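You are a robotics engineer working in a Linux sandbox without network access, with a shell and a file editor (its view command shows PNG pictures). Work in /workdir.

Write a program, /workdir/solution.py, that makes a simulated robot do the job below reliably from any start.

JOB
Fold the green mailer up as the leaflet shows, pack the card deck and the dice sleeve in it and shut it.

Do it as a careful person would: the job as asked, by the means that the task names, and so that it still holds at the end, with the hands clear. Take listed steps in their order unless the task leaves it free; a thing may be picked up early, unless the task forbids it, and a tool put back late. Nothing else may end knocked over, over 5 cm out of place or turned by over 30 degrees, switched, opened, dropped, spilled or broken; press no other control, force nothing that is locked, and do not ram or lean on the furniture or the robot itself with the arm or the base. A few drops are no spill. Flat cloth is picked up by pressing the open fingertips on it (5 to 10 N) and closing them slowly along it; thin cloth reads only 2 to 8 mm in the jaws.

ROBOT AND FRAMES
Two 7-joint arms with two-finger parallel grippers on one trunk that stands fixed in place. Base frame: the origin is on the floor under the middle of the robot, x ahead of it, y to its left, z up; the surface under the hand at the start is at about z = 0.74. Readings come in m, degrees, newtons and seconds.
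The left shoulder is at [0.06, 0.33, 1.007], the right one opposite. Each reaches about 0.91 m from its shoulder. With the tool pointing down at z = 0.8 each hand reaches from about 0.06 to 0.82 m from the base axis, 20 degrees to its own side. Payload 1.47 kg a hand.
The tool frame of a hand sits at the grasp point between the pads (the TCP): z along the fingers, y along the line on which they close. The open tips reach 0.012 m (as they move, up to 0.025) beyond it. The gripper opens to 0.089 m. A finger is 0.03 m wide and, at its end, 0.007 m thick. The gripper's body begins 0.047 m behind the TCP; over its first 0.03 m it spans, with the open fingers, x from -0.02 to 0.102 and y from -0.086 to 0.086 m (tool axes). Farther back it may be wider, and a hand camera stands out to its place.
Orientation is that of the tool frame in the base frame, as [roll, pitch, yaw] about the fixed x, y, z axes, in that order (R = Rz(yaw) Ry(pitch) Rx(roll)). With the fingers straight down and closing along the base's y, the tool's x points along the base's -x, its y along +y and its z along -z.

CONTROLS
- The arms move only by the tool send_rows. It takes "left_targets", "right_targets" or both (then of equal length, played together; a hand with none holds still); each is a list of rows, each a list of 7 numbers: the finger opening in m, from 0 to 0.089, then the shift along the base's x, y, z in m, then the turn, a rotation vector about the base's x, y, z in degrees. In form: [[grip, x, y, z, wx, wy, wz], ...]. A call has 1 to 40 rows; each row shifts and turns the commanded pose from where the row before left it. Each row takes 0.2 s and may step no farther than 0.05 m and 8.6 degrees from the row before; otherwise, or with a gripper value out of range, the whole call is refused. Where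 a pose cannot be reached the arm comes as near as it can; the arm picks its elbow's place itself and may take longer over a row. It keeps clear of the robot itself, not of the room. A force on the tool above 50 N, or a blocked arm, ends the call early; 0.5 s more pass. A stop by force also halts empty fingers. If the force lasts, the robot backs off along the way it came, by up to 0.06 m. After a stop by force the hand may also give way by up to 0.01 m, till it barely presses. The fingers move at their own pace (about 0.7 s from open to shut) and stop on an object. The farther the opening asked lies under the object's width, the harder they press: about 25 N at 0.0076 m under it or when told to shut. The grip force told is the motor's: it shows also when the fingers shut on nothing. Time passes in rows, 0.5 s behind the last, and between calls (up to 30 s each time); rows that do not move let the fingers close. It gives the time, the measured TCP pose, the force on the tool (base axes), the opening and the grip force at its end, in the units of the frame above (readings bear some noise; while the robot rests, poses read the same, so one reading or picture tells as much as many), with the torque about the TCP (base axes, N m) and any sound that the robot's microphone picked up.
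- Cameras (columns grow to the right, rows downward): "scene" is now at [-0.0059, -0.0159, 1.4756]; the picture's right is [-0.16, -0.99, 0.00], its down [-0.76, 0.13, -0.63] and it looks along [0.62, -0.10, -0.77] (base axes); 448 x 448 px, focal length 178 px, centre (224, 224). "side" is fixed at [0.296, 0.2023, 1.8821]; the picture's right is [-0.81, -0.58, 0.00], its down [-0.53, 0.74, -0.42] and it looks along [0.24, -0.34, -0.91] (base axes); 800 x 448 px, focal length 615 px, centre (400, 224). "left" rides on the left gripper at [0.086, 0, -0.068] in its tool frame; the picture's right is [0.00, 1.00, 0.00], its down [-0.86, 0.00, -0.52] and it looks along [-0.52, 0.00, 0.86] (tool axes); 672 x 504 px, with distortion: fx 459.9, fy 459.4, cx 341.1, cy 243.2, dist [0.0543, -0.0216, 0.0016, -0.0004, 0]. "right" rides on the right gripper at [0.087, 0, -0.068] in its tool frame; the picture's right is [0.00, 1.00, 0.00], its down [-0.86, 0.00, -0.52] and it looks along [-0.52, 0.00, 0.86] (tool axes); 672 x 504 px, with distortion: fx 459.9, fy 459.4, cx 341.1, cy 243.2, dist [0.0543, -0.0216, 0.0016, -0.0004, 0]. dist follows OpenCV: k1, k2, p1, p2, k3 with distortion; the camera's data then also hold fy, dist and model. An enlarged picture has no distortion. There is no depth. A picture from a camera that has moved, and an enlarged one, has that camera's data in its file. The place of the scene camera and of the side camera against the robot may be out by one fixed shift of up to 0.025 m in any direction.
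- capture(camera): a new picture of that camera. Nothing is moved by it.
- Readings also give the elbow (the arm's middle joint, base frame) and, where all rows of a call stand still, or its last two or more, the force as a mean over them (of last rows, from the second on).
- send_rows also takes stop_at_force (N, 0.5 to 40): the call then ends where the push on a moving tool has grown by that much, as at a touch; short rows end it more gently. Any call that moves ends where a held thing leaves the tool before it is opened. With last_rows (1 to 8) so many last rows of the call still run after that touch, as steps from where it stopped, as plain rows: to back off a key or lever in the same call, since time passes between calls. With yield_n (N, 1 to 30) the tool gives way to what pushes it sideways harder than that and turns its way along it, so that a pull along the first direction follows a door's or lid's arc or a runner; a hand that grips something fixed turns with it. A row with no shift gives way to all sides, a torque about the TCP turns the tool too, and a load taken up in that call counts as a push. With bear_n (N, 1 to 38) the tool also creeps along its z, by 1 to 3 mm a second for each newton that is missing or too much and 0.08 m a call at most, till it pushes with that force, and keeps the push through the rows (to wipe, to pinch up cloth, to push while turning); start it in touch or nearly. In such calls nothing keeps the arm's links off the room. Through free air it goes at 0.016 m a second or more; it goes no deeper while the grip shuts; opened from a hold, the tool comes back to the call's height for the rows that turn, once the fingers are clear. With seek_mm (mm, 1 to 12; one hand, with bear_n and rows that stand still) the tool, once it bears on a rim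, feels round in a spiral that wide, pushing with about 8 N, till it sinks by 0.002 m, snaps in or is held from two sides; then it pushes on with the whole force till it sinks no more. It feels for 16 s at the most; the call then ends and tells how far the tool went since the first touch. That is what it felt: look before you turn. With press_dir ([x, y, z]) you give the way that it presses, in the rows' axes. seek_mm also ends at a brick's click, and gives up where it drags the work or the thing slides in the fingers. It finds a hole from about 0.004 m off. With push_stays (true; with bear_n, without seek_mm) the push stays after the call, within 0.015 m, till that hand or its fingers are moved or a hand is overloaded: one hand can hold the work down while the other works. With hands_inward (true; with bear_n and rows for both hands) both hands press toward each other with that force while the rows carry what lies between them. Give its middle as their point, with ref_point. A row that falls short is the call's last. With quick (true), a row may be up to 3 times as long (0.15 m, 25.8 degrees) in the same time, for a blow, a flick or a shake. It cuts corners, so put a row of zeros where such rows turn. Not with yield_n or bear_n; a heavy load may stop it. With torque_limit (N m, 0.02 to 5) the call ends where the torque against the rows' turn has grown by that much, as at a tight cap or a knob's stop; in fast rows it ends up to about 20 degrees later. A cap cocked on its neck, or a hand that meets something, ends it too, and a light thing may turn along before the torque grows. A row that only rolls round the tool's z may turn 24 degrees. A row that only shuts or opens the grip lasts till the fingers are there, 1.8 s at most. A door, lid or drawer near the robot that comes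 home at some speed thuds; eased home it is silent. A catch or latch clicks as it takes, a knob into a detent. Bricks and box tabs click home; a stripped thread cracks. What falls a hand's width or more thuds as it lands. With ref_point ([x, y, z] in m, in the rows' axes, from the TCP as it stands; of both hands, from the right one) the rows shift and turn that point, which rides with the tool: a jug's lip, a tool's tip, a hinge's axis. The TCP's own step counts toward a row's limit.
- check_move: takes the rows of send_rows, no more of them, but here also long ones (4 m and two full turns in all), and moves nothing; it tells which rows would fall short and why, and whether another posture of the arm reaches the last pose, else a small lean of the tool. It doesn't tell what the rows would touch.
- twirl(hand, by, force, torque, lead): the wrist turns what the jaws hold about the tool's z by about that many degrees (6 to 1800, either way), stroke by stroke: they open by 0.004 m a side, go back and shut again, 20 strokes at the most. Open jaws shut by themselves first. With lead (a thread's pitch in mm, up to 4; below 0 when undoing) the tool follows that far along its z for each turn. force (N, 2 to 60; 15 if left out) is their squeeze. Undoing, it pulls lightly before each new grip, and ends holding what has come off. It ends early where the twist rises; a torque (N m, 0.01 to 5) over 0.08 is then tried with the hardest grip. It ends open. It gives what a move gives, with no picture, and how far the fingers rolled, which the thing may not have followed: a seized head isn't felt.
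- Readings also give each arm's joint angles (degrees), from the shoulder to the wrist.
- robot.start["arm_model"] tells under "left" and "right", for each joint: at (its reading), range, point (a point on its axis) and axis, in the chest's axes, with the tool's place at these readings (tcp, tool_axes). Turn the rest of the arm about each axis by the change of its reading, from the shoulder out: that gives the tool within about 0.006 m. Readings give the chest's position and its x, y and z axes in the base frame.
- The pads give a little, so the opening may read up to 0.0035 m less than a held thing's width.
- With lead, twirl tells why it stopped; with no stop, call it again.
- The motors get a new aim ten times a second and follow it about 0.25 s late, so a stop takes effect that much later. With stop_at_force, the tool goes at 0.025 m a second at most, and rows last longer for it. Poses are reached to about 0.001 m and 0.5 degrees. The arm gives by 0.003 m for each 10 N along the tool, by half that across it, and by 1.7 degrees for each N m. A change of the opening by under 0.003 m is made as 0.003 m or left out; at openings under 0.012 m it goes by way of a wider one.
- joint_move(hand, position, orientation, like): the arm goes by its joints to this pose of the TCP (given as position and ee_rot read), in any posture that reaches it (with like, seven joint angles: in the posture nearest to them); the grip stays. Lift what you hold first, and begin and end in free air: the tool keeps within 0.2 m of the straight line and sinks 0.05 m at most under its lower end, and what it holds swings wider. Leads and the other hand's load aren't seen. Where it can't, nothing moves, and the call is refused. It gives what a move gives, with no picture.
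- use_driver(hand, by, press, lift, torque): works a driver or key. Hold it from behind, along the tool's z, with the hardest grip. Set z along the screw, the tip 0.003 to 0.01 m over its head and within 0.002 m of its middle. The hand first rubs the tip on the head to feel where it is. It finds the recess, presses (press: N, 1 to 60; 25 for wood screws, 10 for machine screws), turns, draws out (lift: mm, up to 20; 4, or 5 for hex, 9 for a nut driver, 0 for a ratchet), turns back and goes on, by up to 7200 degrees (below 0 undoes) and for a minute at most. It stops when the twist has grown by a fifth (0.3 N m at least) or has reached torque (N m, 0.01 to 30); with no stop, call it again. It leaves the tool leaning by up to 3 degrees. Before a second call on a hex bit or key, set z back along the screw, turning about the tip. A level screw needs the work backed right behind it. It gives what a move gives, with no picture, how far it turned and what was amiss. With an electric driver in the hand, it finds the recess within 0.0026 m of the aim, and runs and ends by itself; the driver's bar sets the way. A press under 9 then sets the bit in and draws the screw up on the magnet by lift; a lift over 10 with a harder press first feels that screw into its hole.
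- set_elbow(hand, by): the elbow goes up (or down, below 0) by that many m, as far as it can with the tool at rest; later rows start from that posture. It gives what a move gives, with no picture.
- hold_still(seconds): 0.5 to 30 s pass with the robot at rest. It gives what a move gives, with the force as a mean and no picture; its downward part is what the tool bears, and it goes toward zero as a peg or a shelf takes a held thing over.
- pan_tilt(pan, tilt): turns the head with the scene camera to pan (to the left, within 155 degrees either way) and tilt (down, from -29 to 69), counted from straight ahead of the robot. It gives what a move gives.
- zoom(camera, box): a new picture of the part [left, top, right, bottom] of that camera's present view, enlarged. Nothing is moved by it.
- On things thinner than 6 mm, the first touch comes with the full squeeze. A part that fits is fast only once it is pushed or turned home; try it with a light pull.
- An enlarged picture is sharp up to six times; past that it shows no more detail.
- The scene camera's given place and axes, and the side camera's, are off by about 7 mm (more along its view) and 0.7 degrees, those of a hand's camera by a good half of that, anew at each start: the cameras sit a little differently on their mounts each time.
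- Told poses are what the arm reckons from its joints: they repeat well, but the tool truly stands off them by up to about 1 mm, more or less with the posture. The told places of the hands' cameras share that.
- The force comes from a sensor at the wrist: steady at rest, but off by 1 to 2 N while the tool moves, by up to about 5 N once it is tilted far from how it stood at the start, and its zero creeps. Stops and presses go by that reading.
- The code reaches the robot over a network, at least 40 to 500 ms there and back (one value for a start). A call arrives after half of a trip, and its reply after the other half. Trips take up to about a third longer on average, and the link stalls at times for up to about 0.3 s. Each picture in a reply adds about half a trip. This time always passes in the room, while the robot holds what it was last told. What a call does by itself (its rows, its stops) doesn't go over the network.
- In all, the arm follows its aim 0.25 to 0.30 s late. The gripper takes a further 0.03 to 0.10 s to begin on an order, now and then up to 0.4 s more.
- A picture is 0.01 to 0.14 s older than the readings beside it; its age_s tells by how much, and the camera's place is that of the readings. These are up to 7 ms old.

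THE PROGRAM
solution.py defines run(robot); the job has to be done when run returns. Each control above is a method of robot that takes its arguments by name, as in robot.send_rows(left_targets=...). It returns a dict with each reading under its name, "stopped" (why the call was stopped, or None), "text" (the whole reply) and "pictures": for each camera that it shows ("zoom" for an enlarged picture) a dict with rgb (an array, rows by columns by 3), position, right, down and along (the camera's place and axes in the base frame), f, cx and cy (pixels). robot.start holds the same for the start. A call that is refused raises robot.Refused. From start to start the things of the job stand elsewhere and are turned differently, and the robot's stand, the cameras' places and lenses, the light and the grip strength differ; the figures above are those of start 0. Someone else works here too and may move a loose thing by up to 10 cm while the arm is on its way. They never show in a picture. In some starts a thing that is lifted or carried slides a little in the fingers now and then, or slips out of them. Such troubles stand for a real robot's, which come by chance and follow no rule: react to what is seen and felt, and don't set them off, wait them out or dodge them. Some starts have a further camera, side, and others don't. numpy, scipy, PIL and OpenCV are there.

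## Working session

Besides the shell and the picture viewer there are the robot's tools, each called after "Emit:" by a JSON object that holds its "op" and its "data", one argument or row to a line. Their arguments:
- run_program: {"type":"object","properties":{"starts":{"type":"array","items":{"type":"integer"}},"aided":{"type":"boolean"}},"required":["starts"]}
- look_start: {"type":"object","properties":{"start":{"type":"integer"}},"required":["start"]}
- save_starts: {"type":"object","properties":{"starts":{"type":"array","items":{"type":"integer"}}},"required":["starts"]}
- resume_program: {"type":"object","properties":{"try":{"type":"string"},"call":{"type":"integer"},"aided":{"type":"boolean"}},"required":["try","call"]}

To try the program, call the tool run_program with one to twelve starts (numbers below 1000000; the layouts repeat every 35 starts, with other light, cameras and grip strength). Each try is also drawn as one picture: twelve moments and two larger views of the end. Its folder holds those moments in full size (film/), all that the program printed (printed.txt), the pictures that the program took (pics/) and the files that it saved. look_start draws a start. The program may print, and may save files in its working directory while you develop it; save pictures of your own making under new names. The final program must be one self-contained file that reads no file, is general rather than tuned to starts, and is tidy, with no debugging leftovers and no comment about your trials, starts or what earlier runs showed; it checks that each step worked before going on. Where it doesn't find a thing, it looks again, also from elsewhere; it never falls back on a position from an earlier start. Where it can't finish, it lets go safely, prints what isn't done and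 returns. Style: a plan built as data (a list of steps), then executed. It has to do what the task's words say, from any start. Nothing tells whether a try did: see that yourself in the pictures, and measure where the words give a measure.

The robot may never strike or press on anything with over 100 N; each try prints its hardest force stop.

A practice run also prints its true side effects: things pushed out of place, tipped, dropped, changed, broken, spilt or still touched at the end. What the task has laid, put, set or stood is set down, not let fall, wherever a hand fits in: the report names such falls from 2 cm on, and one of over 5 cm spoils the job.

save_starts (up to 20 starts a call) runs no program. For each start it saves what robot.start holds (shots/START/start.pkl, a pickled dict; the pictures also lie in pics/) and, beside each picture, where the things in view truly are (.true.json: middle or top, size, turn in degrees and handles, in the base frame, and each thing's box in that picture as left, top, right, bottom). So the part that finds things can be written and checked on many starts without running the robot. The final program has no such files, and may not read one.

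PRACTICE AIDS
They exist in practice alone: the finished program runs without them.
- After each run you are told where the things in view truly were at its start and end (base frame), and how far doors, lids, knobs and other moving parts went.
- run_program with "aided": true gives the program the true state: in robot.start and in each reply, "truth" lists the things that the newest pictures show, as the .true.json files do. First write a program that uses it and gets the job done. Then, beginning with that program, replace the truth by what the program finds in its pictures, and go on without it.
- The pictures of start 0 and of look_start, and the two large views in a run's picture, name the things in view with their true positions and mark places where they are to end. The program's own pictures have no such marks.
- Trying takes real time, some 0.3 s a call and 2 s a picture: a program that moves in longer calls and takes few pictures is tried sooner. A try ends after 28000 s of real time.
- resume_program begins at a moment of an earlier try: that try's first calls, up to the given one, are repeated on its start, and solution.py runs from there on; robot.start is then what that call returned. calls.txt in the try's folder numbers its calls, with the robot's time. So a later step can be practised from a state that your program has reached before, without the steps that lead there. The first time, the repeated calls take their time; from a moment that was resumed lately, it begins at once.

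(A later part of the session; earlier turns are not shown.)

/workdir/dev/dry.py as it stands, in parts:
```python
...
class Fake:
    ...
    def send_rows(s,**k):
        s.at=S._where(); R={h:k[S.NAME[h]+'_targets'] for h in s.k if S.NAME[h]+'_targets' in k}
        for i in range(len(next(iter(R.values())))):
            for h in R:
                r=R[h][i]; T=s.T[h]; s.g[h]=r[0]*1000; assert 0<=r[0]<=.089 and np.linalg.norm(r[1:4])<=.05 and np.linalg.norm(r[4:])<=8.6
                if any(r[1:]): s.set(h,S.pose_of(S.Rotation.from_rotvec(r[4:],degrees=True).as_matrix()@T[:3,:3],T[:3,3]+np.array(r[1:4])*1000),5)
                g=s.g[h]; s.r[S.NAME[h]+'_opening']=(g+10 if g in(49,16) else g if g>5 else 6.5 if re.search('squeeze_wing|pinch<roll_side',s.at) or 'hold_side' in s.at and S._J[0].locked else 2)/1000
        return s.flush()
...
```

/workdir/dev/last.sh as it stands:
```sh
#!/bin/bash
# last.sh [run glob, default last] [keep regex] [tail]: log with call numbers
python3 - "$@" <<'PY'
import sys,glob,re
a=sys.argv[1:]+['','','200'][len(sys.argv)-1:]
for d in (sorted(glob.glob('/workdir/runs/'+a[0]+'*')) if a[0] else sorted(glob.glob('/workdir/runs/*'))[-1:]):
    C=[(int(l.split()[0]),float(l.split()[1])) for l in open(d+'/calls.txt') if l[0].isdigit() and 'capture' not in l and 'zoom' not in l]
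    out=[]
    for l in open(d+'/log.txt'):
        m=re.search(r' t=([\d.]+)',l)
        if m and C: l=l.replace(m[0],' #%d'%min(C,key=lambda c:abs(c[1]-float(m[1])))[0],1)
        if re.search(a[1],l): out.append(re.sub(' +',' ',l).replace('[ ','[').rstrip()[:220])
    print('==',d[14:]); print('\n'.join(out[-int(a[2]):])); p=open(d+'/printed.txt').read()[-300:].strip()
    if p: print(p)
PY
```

```bash
cd /workdir && dev/last.sh 044_start12 'roll_side|Could' 200 | sed -n '1,38p' | cut -c1-170 | sed 's/roll_side/rs/; s/feR=.. \|beR=.. \|feL=.. \|beL=.. //g'
```

```text
== 044_start12
STEP 10 rs call=242
swing:367<hold_front<put_at<rs:954 #244 |r e=0,0,1 F=0,0,0 g=88.8 dbox=1,0,0,0 fr=80 ba=76 beL=82
hold_front:760<put_at<rs:954 #246 |r e=0,0,0 F=0,0,0 g=31.6 dbox=1,0,0,0 fr=80 ba=76 beL=82
hold_front:761<put_at<rs:954 #247 |r e=0,1,0 F=0,0,0 g=31.6 dbox=1,0,0,0 fr=80 ba=76 beL=82
pinch:617<hold_front<put_at<rs:954 #248 |r e=0,0,1 F=0,0,0 g=1.9 dbox=0,0,0,0 fr=80 ba=76 beL=82
glide:639<hold_front<put_at<rs:954 #249 |r e=0,1,1 F=0,0,0 g=1.9 dbox=0,0,0,0 fr=86 ba=75 beL=82
glide:639<carry<put_at<rs:954 #250 |r e=0,1,0 F=0,0,0 g=1.9 dbox=0,0,-3,0 fr=83 ba=74 beL=82
glide:639<carry<put_at<rs:954 #251 |r e=0,1,1 F=0,0,0 g=1.9 dbox=0,0,-3,0 fr=83 ba=73 beL=82
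carry:791<put_at<rs:954 #252 |r e=1,1,19 F=0,-1,2 g=1.9 dbox=1,0,-6,0 fr=86 ba=73 !! stopped in row 6 (right hand): the force on the tool changed by 
relieve:344<carry<put_at<rs:954 #253 |r e=0,0,0 F=0,0,0 g=1.9 dbox=1,0,-6,0 fr=86 ba=73 beL=82
let_go:623<carry<put_at<rs:954 #254 |r e=0,0,0 F=0,0,0 g=28.1 dbox=1,0,0,0 fr=80 ba=73 beL=82
let_go:625<carry<put_at<rs:954 #255 |r e=-1,0,0 F=0,0,0 g=28.1 dbox=1,0,0,0 fr=80 ba=73 beL=82
 look rs:954 v47 q=0.97 err=-0.8,-0.1,0.2 fr=80/80 ba=74/73
swing:367<hold_side<rs:955 #263 |l e=0,-1,0 F=0,0,0 g=88.8 dbox=1,0,0,-0 fr=80 ba=73
hold_side<rs:955 #265 |l e=0,0,0 F=0,0,0 g=31.6 dbox=1,0,0,-0 fr=80 ba=73 beR=83
hold_side<rs:955 #266 |l e=0,0,0 F=0,0,0 g=31.6 dbox=1,0,0,-0 fr=80 ba=73 beR=83
pinch:617<hold_side<rs:955 #267 |l e=0,0,0 F=0,0,0 g=1.9 dbox=2,0,0,-0 fr=80 ba=72 beR=83
hold_side<rs:955 #268 |l e=2,-5,11 F=-4,0,18 g=2.4 dbox=2,0,0,-0 fr=81 ba=73 beR=83
hold_side<rs:955 #269 |l e=4,-8,15 F=-2,-3,21 g=3.2 dbox=2,0,1,-0 feL=100 beL=100 fr=83 ba=75 beR=83
hold_side<rs:955 #270 |l e=4,-10,18 F=-1,-5,24 g=3.5 dbox=2,0,1,-0 feL=103 beL=103 fr=85 ba=77 beR=83
hold_side<rs:955 #271 |l e=5,-10,20 F=0,-6,25 g=4.1 dbox=3,0,1,-0 feL=105 beL=105 fr=87 ba=79 beR=83
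hold_side<rs:955 #272 |l e=5,-11,21 F=0,-6,28 g=4.3 dbox=3,1,0,1 feL=106 beL=107 ba=80 beR=83
hold_side<rs:955 #273 |l e=6,-12,22 F=0,-6,30 g=4.9 dbox=3,1,0,1 feL=108 beL=108 ba=82 beR=83
relieve:344<hold_side<rs:955 #274 |l e=1,-1,2 F=-1,1,4 g=4.9 dbox=5,1,0,2 feL=108 beL=108 ba=82 beR=83
 look rs:956 v49 q=0.96 err=-0.3,-0.5,-0.1 fr=82/89 ba=83/82
swing<rs:966 #277 |r e=0,0,0 F=0,0,0 g=88.8 dbox=1,-0,0,0 feL=106 beL=106 ba=82 beR=83
glide<rs:967 #278 |l e=0,-1,3 F=0,0,4 g=4.3 dbox=2,-1,-0,0 feL=105 beL=105 oL=8 ba=81
rs:968 #279 |r e=1,1,0 F=0,0,1 g=0.0 dbox=2,-1,-0,0 feL=104 beL=104 oL=7 ba=81
rs:969 #280 |r e=1,0,0 F=0,-1,0 g=0.0 dbox=2,-1,-0,0 feL=104 iR=3 beL=104 oL=8 rR=3 oR=6 ba=81
glide<rs:970 #281 |l e=0,0,3 F=0,0,4 g=4.1 dbox=2,-2,0,0 feL=103 iR=7 beL=103 rR=8 oR=18 ba=81 beR=83
rs:971 #282 |r e=1,0,1 F=1,-1,1 g=0.0 dbox=2,-2,0,0 iR=3 feL=102 rR=3 beL=102 ba=80
rs:972 #283 |r e=2,-1,4 F=0,-3,5 g=0.0 dbox=2,-1,0,0 rR=68 feL=102 iR=8 beL=102 feR=110 fr=87 ba=80
rs:973 #284 |r e=3,-1,6 F=0,-2,10 g=0.0 dbox=2,-1,0,0 rR=74 feL=102 iR=29 beL=102 feR=121 fr=87 ba=80
rs:974 #285 |r e=1,0,1 F=0,0,1 g=0.0 dbox=2,-1,0,0 iR=18 feL=102 beL=102 rR=62 fr=87
rs:975 #286 |r e=1,0,1 F=0,0,2 g=63.7 dbox=2,-1,0,0 rR=66 feL=102 beL=102 iR=19 oR=86 fr=87 ba=80
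rs:977 #287 |r e=1,-1,1 F=0,0,1 g=63.7 dbox=2,-2,0,0 rR=72 feL=102 iR=22 beL=102 fr=87 ba=80
rs:977 #288 |r e=1,0,1 F=0,0,1 g=52.4 dbox=2,-2,0,0 rR=74 feL=101 iR=23 beL=102 fr=87 ba=80
```

```bash
cd /workdir && for s in 4 6 7 8 10 11; do dev/last.sh 044_start$s 'hold_side<roll' 200 | grep -v 'swing\|g=3[12]\|g=6\.' | cut -c1-170 | sed 's/hold_side<roll_side:955//; s/feR=.. \|beR=.. //g; s/dbox=[^ ]*//'; done
```

```text
== 044_start4
pinch:617< #299 |l e=0,0,0 F=0,0,0 g=1.9  fr=80 ba=73 beR=85
 #300 |l e=1,-3,9 F=-4,1,14 g=2.4  feL=94 beL=94 fr=83 ba=75 beR=85
 #301 |l e=1,-2,7 F=-1,1,11 g=1.9  ba=84 beR=85
 #302 |l e=1,-2,11 F=-4,3,19 g=1.9  ba=84 beR=85
 #303 |l e=1,-2,12 F=-5,3,20 g=1.9  ba=87 beR=85
relieve:344< #304 |l e=1,0,2 F=-1,0,4 g=1.9  beR=85
== 044_start6
pinch:617< #244 |l e=0,1,0 F=0,0,1 g=1.9  fr=80 ba=74 beR=83
 #245 |l e=1,-3,11 F=-4,0,16 g=2.8  feL=95 beL=95 fr=82 ba=76 beR=83
 #246 |l e=1,-3,7 F=-1,-1,10 g=1.9  ba=87 beR=83
 #247 |l e=1,-3,10 F=-3,0,16 g=1.9  ba=87 beR=83
 #248 |l e=1,-3,13 F=-5,3,22 g=1.9  beR=83
 #249 |l e=1,-3,14 F=-6,3,23 g=1.9  beR=83
relieve:344< #250 |l e=0,0,2 F=1,0,3 g=1.9  beR=83
== 044_start7
pinch:617< #277 |l e=0,0,-1 F=0,0,0 g=2.0  fr=81 ba=76 beR=84
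 #278 |l e=1,-4,11 F=-4,1,16 g=2.4  feL=94 beL=94 fr=82 ba=76 beR=84
 #279 |l e=3,-8,14 F=-4,-3,21 g=3.6  feL=100 beL=100 fr=85 ba=79 beR=84
 #280 |l e=3,-9,17 F=-4,-4,23 g=4.0  feL=102 beL=103 fr=86 ba=81 beR=84
 #281 |l e=4,-9,18 F=-3,-4,25 g=4.0  feL=103 beL=103 ba=84 beR=84
 #282 |l e=4,-10,19 F=-3,-4,27 g=4.4  feL=104 beL=104 ba=86 beR=84
 #283 |l e=4,-11,21 F=-4,-4,29 g=4.8  feL=105 beL=106 ba=87 beR=84
relieve:344< #284 |l e=1,-1,3 F=-1,2,4 g=4.4  feL=104 beL=104 ba=87 beR=84
== 044_start8
pinch:617< #270 |l e=0,0,0 F=0,0,0 g=2.1  fr=80 ba=73 beR=84
 #271 |l e=1,-2,9 F=-3,1,13 g=2.5  feL=93 beL=93 fr=84 ba=75 beR=84
 #272 |l e=1,-2,7 F=-2,1,10 g=2.1  ba=84 beR=84
 #273 |l e=1,-2,11 F=-4,3,18 g=2.1  ba=84 beR=84
 #274 |l e=2,-3,11 F=-5,3,19 g=2.1  ba=87 beR=84
relieve:344< #275 |l e=0,0,2 F=-1,1,4 g=2.1  ba=87 beR=84
== 044_start10
pinch:617< #292 |l e=0,0,0 F=0,0,0 g=2.1  fr=80 ba=73 beR=83
 #293 |l e=2,-4,11 F=-4,0,15 g=2.4  feL=95 beL=95 fr=82 ba=74 beR=83
 #294 |l e=3,-8,14 F=-3,-4,19 g=3.3  feL=101 beL=101 fr=84 ba=77 beR=83
 #295 |l e=2,-4,9 F=-1,-1,13 g=2.1  ba=87 beR=83
relieve:344< #296 |l e=1,0,2 F=-2,1,5 g=2.1  ba=87 beR=83
== 044_start11
pinch:617< #279 |l e=0,0,0 F=0,-1,0 g=2.0  fr=80 ba=72 beR=86
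 #280 |l e=1,-4,11 F=-5,0,17 g=2.3  feL=94 beL=94 fr=81 ba=73 beR=86
 #281 |l e=2,-7,14 F=-5,-3,20 g=3.2  feL=98 beL=99 fr=84 ba=77 beR=86
 #282 |l e=1,-7,14 F=-5,-2,21 g=3.6  feL=98 beL=99 fr=87 ba=82 beR=86
 #283 |l e=2,-4,11 F=-4,0,18 g=2.3  beR=86
relieve:344< #284 |l e=0,-1,3 F=-2,0,6 g=2.3  beR=86
```

```bash
cd /workdir && ls && ls runs | tail -20 && wc -l src/*.py
```

```text
dev
pics
runs
shots
solution.py
src
start0
038_start2
039_start2
040_start2
041_start2
042_start11
042_start3
043_start0
043_start11
043_start13
043_start5
043_start8
043_start9
044_start01
044_start10
044_start11
044_start12
044_start4
044_start6
044_start7
044_start8
  196 src/a_geo.py
  172 src/b_arms.py
  228 src/c_eyes.py
  143 src/d_job.py
  534 src/e_steps.py
   61 src/f_run.py
 1334 total
```

```bash
cd /workdir && cat src/a_geo.py src/b_arms.py
```

```text
"""Fold the green mailer, pack the card deck and the dice sleeve in it and shut it.

Lengths are in mm and angles in degrees; poses are 4x4 matrices in the base frame.
The mailer's own frame lies in the middle of its floor: u to the right, v towards the lid, z up.
A side (LEFT or RIGHT) names a hand as well as that half of the mailer.
"""
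import math
import re

import cv2
import numpy as np
from scipy.optimize import least_squares
from scipy.spatial.transform import Rotation

LEFT, RIGHT = -1, 1
SIDES = (LEFT, RIGHT)
NAME = {LEFT: "left", RIGHT: "right"}
TABLE = 740.0
CARD = 1.5
DOWN, OUTWARD, INWARD, FORWARD = (0, 0, -1), (1, 0, 0), (-1, 0, 0), (0, -1, 0)


class Trouble(Exception):
    """A step did not go as planned."""


def require(condition, otherwise):
    if not condition:
        raise Trouble(otherwise)


# ---------------------------------------------------------------- geometry

def sind(a):
    return math.sin(math.radians(a))


def cosd(a):
    return math.cos(math.radians(a))


def lerp(a, b, t):
    return a + (b - a) * t


def wrap(angle, period=360, lowest=None):
    lowest = -period / 2 if lowest is None else lowest
    return (angle - lowest) % period + lowest


def unit(v):
    v = np.asarray(v, float)
    return v / np.linalg.norm(v, axis=-1, keepdims=True)


def pose_of(rotation, place):
    pose = np.eye(4)
    pose[:3, :3], pose[:3, 3] = rotation, place
    return pose


def shift(*by):
    return pose_of(np.eye(3), by)


def turn(axis, angle, through=(0, 0, 0)):
    rotation = cv2.Rodrigues(unit(axis) * math.radians(angle))[0]
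    return pose_of(rotation, through - rotation @ through)


def apply(pose, points):
    return np.asarray(points, float) @ pose[:3, :3].T + pose[:3, 3]


def difference(a, b):
    """The shift and the rotation vector that lead from pose a to pose b."""
    return b[:3, 3] - a[:3, 3], Rotation.from_matrix(b[:3, :3] @ a[:3, :3].T).as_rotvec(degrees=True)


def apart(a, b):
    """Distance and angle between two poses."""
    return tuple(np.linalg.norm(part) for part in difference(a, b))


def between(a, b, t):
    offset, twist = difference(a, b)
    return pose_of(Rotation.from_rotvec(twist * t, degrees=True).as_matrix() @ a[:3, :3], a[:3, 3] + offset * t)


def on_table(x, y, yaw, height=CARD / 2):
    return shift(x, y, TABLE + height) @ turn((0, 0, 1), yaw)


def yaw_of(pose):
    return math.degrees(math.atan2(pose[1, 0], pose[0, 0]))


def finger_reach(opening):
    """How far the finger tips stand beyond the TCP; they swing on links."""
    return math.sqrt(55 ** 2 - (opening / 2 - 9) ** 2) - 30.6


def tool(at, along, camera, opening=0, across=0, back=0, side=RIGHT):
    """The tool pose with the finger tips at `at`, pointing `along`, the hand camera towards `camera`.

    `across` and `back` pick another point of the jaws to lie there. The arguments are meant
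    for the right side; with side=LEFT the pose is mirrored in the plane of the first axis.
    """
    flip = np.array([side, 1, 1])
    z = unit(flip * along)
    x = unit(flip * camera - z * (flip * camera @ z))
    axes = np.column_stack([x, np.cross(z, x), z])
    return pose_of(axes, flip * at - axes @ (0, side * across, finger_reach(opening) - back))


# ---------------------------------------------------------------- the things

def blank_panels():
    """name -> (parent, point on the crease, direction away from it, outline in the flat blank)."""
    def whole(half):
        return half + [(-u, v) for u, v in half[::-1]]

    panels = {
        "floor": (None, None, None, whole([(91, -53.8), (91, 53.8)])),
        "front": ("floor", (0, -53.8), (0, -1), whole([(88.7, -53.8), (88.7, -115.5), (11, -115.5), (6, -106.5)])),
        "back": ("floor", (0, 53.8), (0, 1), whole([(88.7, 53.8), (88.7, 115.6)])),
        "lid": ("back", (0, 115.6), (0, 1), whole([(82.7, 115.6), (82.7, 220.3)])),
        "tuck": ("lid", (0, 220.3), (0, 1), whole([(78.5, 220.3), (78.5, 257), (75.5, 267), (67.5, 275), (57, 278)])),
    }
    ear = [(88.7, 56), (135, 56), (138.3, 60), (138.3, 98.5), (113, 112.7), (88.7, 114.2)]
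    for s in SIDES:
        for name, parent, outline in (
            ("front ear", "front", [(u, -v) for u, v in ear]),
            ("back ear", "back", ear),
            ("outer", "floor", [(91, -54.4), (153.6, -54.4), (153.6, 54.4), (91, 54.4)]),
            ("ridge", ("outer", s), [(153.6, -51.3), (158.1, -51.3), (158.1, 51.3), (153.6, 51.3)]),
            ("inner", ("ridge", s), [(158.1, -51.1), (218.6, -48.4), (218.6, 48.4), (158.1, 51.1)]),
            ("wing", "lid", [(82.7, 118.5), (94, 120.6), (108, 128.5), (122, 142), (136.6, 163), (136.6, 197), (82.7, 216.5)]),
        ):
            panels[name, s] = (parent, (s * outline[0][0], 0), (s, 0), [(s * u, v) for u, v in outline])
    return panels


PANELS = blank_panels()


def rim_points(corners, spacing):
    """Points along a flat outline, the same a step further along it, and a step outside it."""
    ends = np.roll(corners, -1, 0)
    sense = np.sign(np.cross(corners, ends)[:, 2].sum())
    points = []
    for a, b in zip(corners, ends):
        count, ahead = int(np.linalg.norm(b - a) / spacing), unit(b - a)
        for k in range(count):
            here = lerp(a, b, (k + 0.5) / count)
            points.append((here, here + ahead, here + sense * np.cross(ahead, (0, 0, 1))))
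    return np.array(points).reshape(-1, 3, 3).transpose(1, 0, 2)


class Mailer:
    """Where the mailer is and how far each of its creases is folded."""
    name, thickness = "mailer", CARD
    faces = {name: np.array([(u, v, 0.0) for u, v in panel[3]]) for name, panel in PANELS.items()}
    rims = {name: rim_points(corners, 6) for name, corners in faces.items()}
    edge = (("green",), ("wood",), ("greenness",))
    within, shares, surround = {"green": 1, "wood": -1}, (0.8,), ()

    def __init__(self, pose=None, angles=()):
        self.pose = pose
        self.angle = {**dict.fromkeys(PANELS, 0.0), **dict(angles)}

    def frame(self, panel):
        """The pose that takes a panel's points from the flat blank to where they are."""
        parent, crease, away, _ = PANELS[panel]
        if parent is None:
            return self.pose
        return self.frame(parent) @ turn((away[1], -away[0], 0), self.angle[panel], (*crease, 0))


class Item:
    """A block to be packed, seen by its top; the jaws close across its width, which lies along its own y."""
    thickness, shares = 0, (0, 0.3, 0.55, 0.8)

    def __init__(self, name, colour, border, length, width, height):
        self.name, self.length, self.width, self.height = name, length, width, height
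        self.pose, self.angle, self.seen, self.way_back = on_table(0, 0, 0, 0), {}, False, []
        top = np.array([(1, 1, 1), (-1, 1, 1), (-1, -1, 1), (1, -1, 1)]) * (length / 2, width / 2, height)
        self.faces, self.rims = {"top": top}, {"top": rim_points(top, 4)}
        self.edge = ((border,), ("wood", "green", "purple", "pale"), ("blueness",))
        self.within = {"wood": -0.5, "green": -0.5, "purple": -1.5, "red": -1.5, "pale": 0.7, colour: 1.5}
        here, _, outside = rim_points(top, 20)
        self.surround = lerp(here, outside, 12)

    def frame(self, _):
        return self.pose


# ---------------------------------------------------------------- the arms

class Kinematics:
    """One arm's joints, to pick postures from which a motion can be followed."""

    def __init__(self, start, side):
        model = start["arm_model"][NAME[side]]
        chest = pose_of(np.array(start["chest axes"]).T, 1000 * np.array(start["chest position"]))
        self.at, self.limits = np.radians(model["at"]), np.radians(model["range"])
        self.points = apply(chest, 1000 * np.array(model["point"]))
        self.axes = unit(np.array(model["axis"]) @ chest[:3, :3].T)
        tool_axes = Rotation.from_matrix(np.array(model["tool_axes"]).T).as_matrix()
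        self.tool = chest @ pose_of(tool_axes, 1000 * np.array(model["tcp"]))
        self.twists = np.zeros((7, 4, 4))
        self.twists[:, :3, :3] = np.cross(np.eye(3), self.axes[:, None])
        self.twists[:, :3, 3] = np.cross(self.points, self.axes)

    def forward(self, q):
        """For each row of joint angles: the tool pose, the joints' points and their axes."""
        d = (q - self.at)[..., None, None]
        links = np.eye(4) + np.sin(d) * self.twists + (1 - np.cos(d)) * (self.twists @ self.twists)
        for k in range(1, 7):
            links[:, k] = links[:, k - 1] @ links[:, k]
        rotations = links[..., :3, :3]
        points = (rotations @ self.points[..., None])[..., 0] + links[..., :3, 3]
        return links[:, 6] @ self.tool, points, (rotations @ self.axes[..., None])[..., 0]

    def solve(self, goal, q, rounds, free=(1,) * 7):
        """Least-change steps towards a pose; gives the joints and the degrees they have to spare."""
        for _ in range(rounds):
            poses, points, axes = self.forward(q)
            twist = Rotation.from_matrix(goal[:3, :3] @ poses[:, :3, :3].transpose(0, 2, 1)).as_rotvec()
            miss = np.hstack([goal[:3, 3] - poses[:, :3, 3], 300 * twist])
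            jac = np.dstack([np.cross(axes, poses[:, None, :3, 3] - points), 300 * axes]) * np.array(free)[:, None]
            step = (jac @ np.linalg.solve(jac.transpose(0, 2, 1) @ jac + 100 * np.eye(6), miss[..., None]))[..., 0]
            q = q + step * np.minimum(1, 0.4 / (np.abs(step).max(1, keepdims=True) + 1e-9))
        if rounds > 10:
            q = wrap(q, 2 * np.pi)
        forearm = lerp(points[:, 3, None], points[:, 4, None], np.linspace(0, 1, 4)[:, None])
        spare = np.minimum.reduce([
            np.degrees(np.minimum(q - self.limits[:, 0], self.limits[:, 1] - q)).min(1),
            np.degrees(q[:, 3]) - 25,
            np.degrees(q[:, 5]) + 5,
            (np.hypot(forearm[..., 0], forearm[..., 1]).min(1) - 110) / 2,
            (forearm[..., 2].min(1) - TABLE - 80) / 2])
        return q, spare - 10 * np.maximum(np.linalg.norm(miss, axis=1) - 2, 0)

    def posture(self, poses):
        """The joints at the first pose from which the others follow best, and the degrees to spare."""
        wrist = apply(poses[0], (0, 0, -250)) - self.points[0]
        bearing = math.atan2(wrist[1], wrist[0]) * np.sign(self.axes[0, 2])
        q = np.array([(bearing - 0.8 * swing, pitch * (0.1 + 0.2 * abs(swing)), swing, 1.8, 0, 1.2, 0)
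                      for pitch in (1, -2) for swing in np.radians(np.arange(-60, 61, 15))])
        first, spare = self.solve(poses[0], q, 40, free=(1, 1, 0, 1, 1, 1, 1))
        q = first
        for a, b in zip(poses, poses[1:]):
            distance, angle = apart(a, b)
            count = 1 + int(distance / 50 + angle / 10)
            for k in range(1, count + 1):
                q, now = self.solve(between(a, b, k / count), q, 4)
                spare = np.minimum(spare, now)
        best = np.argmax(np.minimum(spare, 30) - 3 * abs(first[:, 2]))
        return np.degrees(first[best]), spare[best]


class Arms:
    """Moves the hands to absolute poses and keeps their latest readings."""
    HIGH = 1070

    def __init__(self, robot):
        self.robot, self.reply, self.clicks = robot, robot.start, 0
        self.kinematics = {s: Kinematics(robot.start, s) for s in SIDES}
        self.aim = {s: self.pose(s) for s in SIDES}
        self.grip = {s: min(89, self.opening(s)) for s in SIDES}

    def reading(self, side, name):
        return np.array(self.reply[f"{NAME[side]}_{name}"])

    def pose(self, side):
        rotation = Rotation.from_euler("xyz", self.reading(side, "ee_rot"), degrees=True)
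        return pose_of(rotation.as_matrix(), 1000 * self.reading(side, "position"))

    def opening(self, side):
        return 1000 * float(self.reading(side, "opening"))

    def push(self, side):
        """The upward force on the tool."""
        return self.reading(side, "force")[2]

    def divided(self, frames, step):
        """The frames with as many between them as keep each step short."""
        last, parts = dict(self.aim), []
        for frame in frames:
            gaps = np.array([apart(last[s], pose) for s, (pose, _) in frame.items()])
            count = max(1, math.ceil(np.max(gaps / (step, 7)) - 1e-6))
            parts += [{s: (between(last[s], pose, k / count), opening) for s, (pose, opening) in frame.items()}
                      for k in range(1, count + 1)]
            last.update({s: pose for s, (pose, _) in frame.items()})
        return parts

    def play(self, frames, step=30, hold=0, touch=None):
        """Runs through frames, each {side: (pose, opening or None)}; with touch, ends at that force."""
        frames = frames + frames[-1:] * hold
        options = {"stop_at_force": touch} if touch else {}
        while frames:
            frames = self.divided(frames, step)
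            rows, done = {s: [] for s in frames[0]}, 40
            for frame in frames[:done]:
                for s, (pose, opening) in frame.items():
                    offset, twist = difference(self.aim[s], pose)
                    self.aim[s], self.grip[s] = pose, self.grip[s] if opening is None else opening
                    rows[s].append(np.r_[self.grip[s] / 1000, offset / 1000, twist].round(7).tolist())
            self.reply = self.robot.send_rows(**{f"{NAME[s]}_targets": rows[s] for s in rows}, **options)
            self.clicks += self.reply["text"].count("click")
            stopped = self.reply["stopped"]
            if stopped or any("reach" in key for key in self.reply):
                missed = max(apart(self.aim[s], self.pose(s))[0] for s in rows)
                self.aim.update({s: self.pose(s) for s in rows})
                # Lifting off a panel also counts as losing a held thing; a true loss shows in the jaws' width.
                emptied = re.search(r"row (\d+).*left the tool", stopped or "")
                if emptied:
                    done = min(int(emptied[1]), len(frames) - 1)
                elif stopped and touch:
                    return
                else:
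                    require(not stopped and missed < 15, stopped or "a pose is out of reach")
            frames = frames[done:]

    def go(self, side, *poses, opening=None, **how):
        self.play([{side: (pose, opening)} for pose in poses], **how)

    def trace(self, side, *marks, **how):
        """Goes through marks, each a pose with its opening."""
        self.play([{side: mark} for mark in marks], **how)

    def jaws(self, side, opening):
        """Sets the jaws and tells how wide they then are."""
        self.go(side, self.aim[side], opening=opening, hold=2)
        return self.opening(side)

    def back_off(self, side, distance):
        self.go(side, self.aim[side] @ shift(0, 0, -distance))

    def relieve(self, side, keep=0):
        """Takes the strain off an arm that presses down, all but `keep` newtons."""
        place = self.pose(side)[:3, 3] - (0, 0, 0.6 * keep)
        self.go(side, pose_of(self.aim[side][:3, :3], place), step=3, hold=1)

    def aloft(self, side, pose):
        """The pose lifted clear of everything on the table, and drawn in if that is too far out."""
        pose = shift(0, 0, max(0, self.HIGH - pose[2, 3])) @ pose
        out = (apply(pose, (0, 0, -200)) - self.kinematics[side].points[0]) * (1, 1, 0)
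        return shift(*-unit(out) * max(0, np.linalg.norm(out) - 590)) @ pose

    def rise(self, side):
        if self.aim[side][2, 3] < self.HIGH - 20:
            self.go(side, self.aloft(side, self.aim[side]), step=45)

    def swing(self, side, goal, *then):
        """Goes to goal by way of the free air, where it takes up a posture fit for the poses after it."""
        self.rise(side)
        above = self.aloft(side, goal)
        joints, _ = self.kinematics[side].posture([above, goal, *then])
        self.reply = self.robot.joint_move(
            hand=NAME[side], position=(above[:3, 3] / 1000).tolist(), like=joints.tolist(),
            orientation=Rotation.from_matrix(above[:3, :3]).as_euler("xyz", degrees=True).tolist())
        self.aim[side] = self.pose(side) if self.reply["stopped"] else above
        require(not self.reply["stopped"], self.reply["stopped"])
        if goal[2, 3] < above[2, 3]:
            self.go(side, goal, step=45)
```

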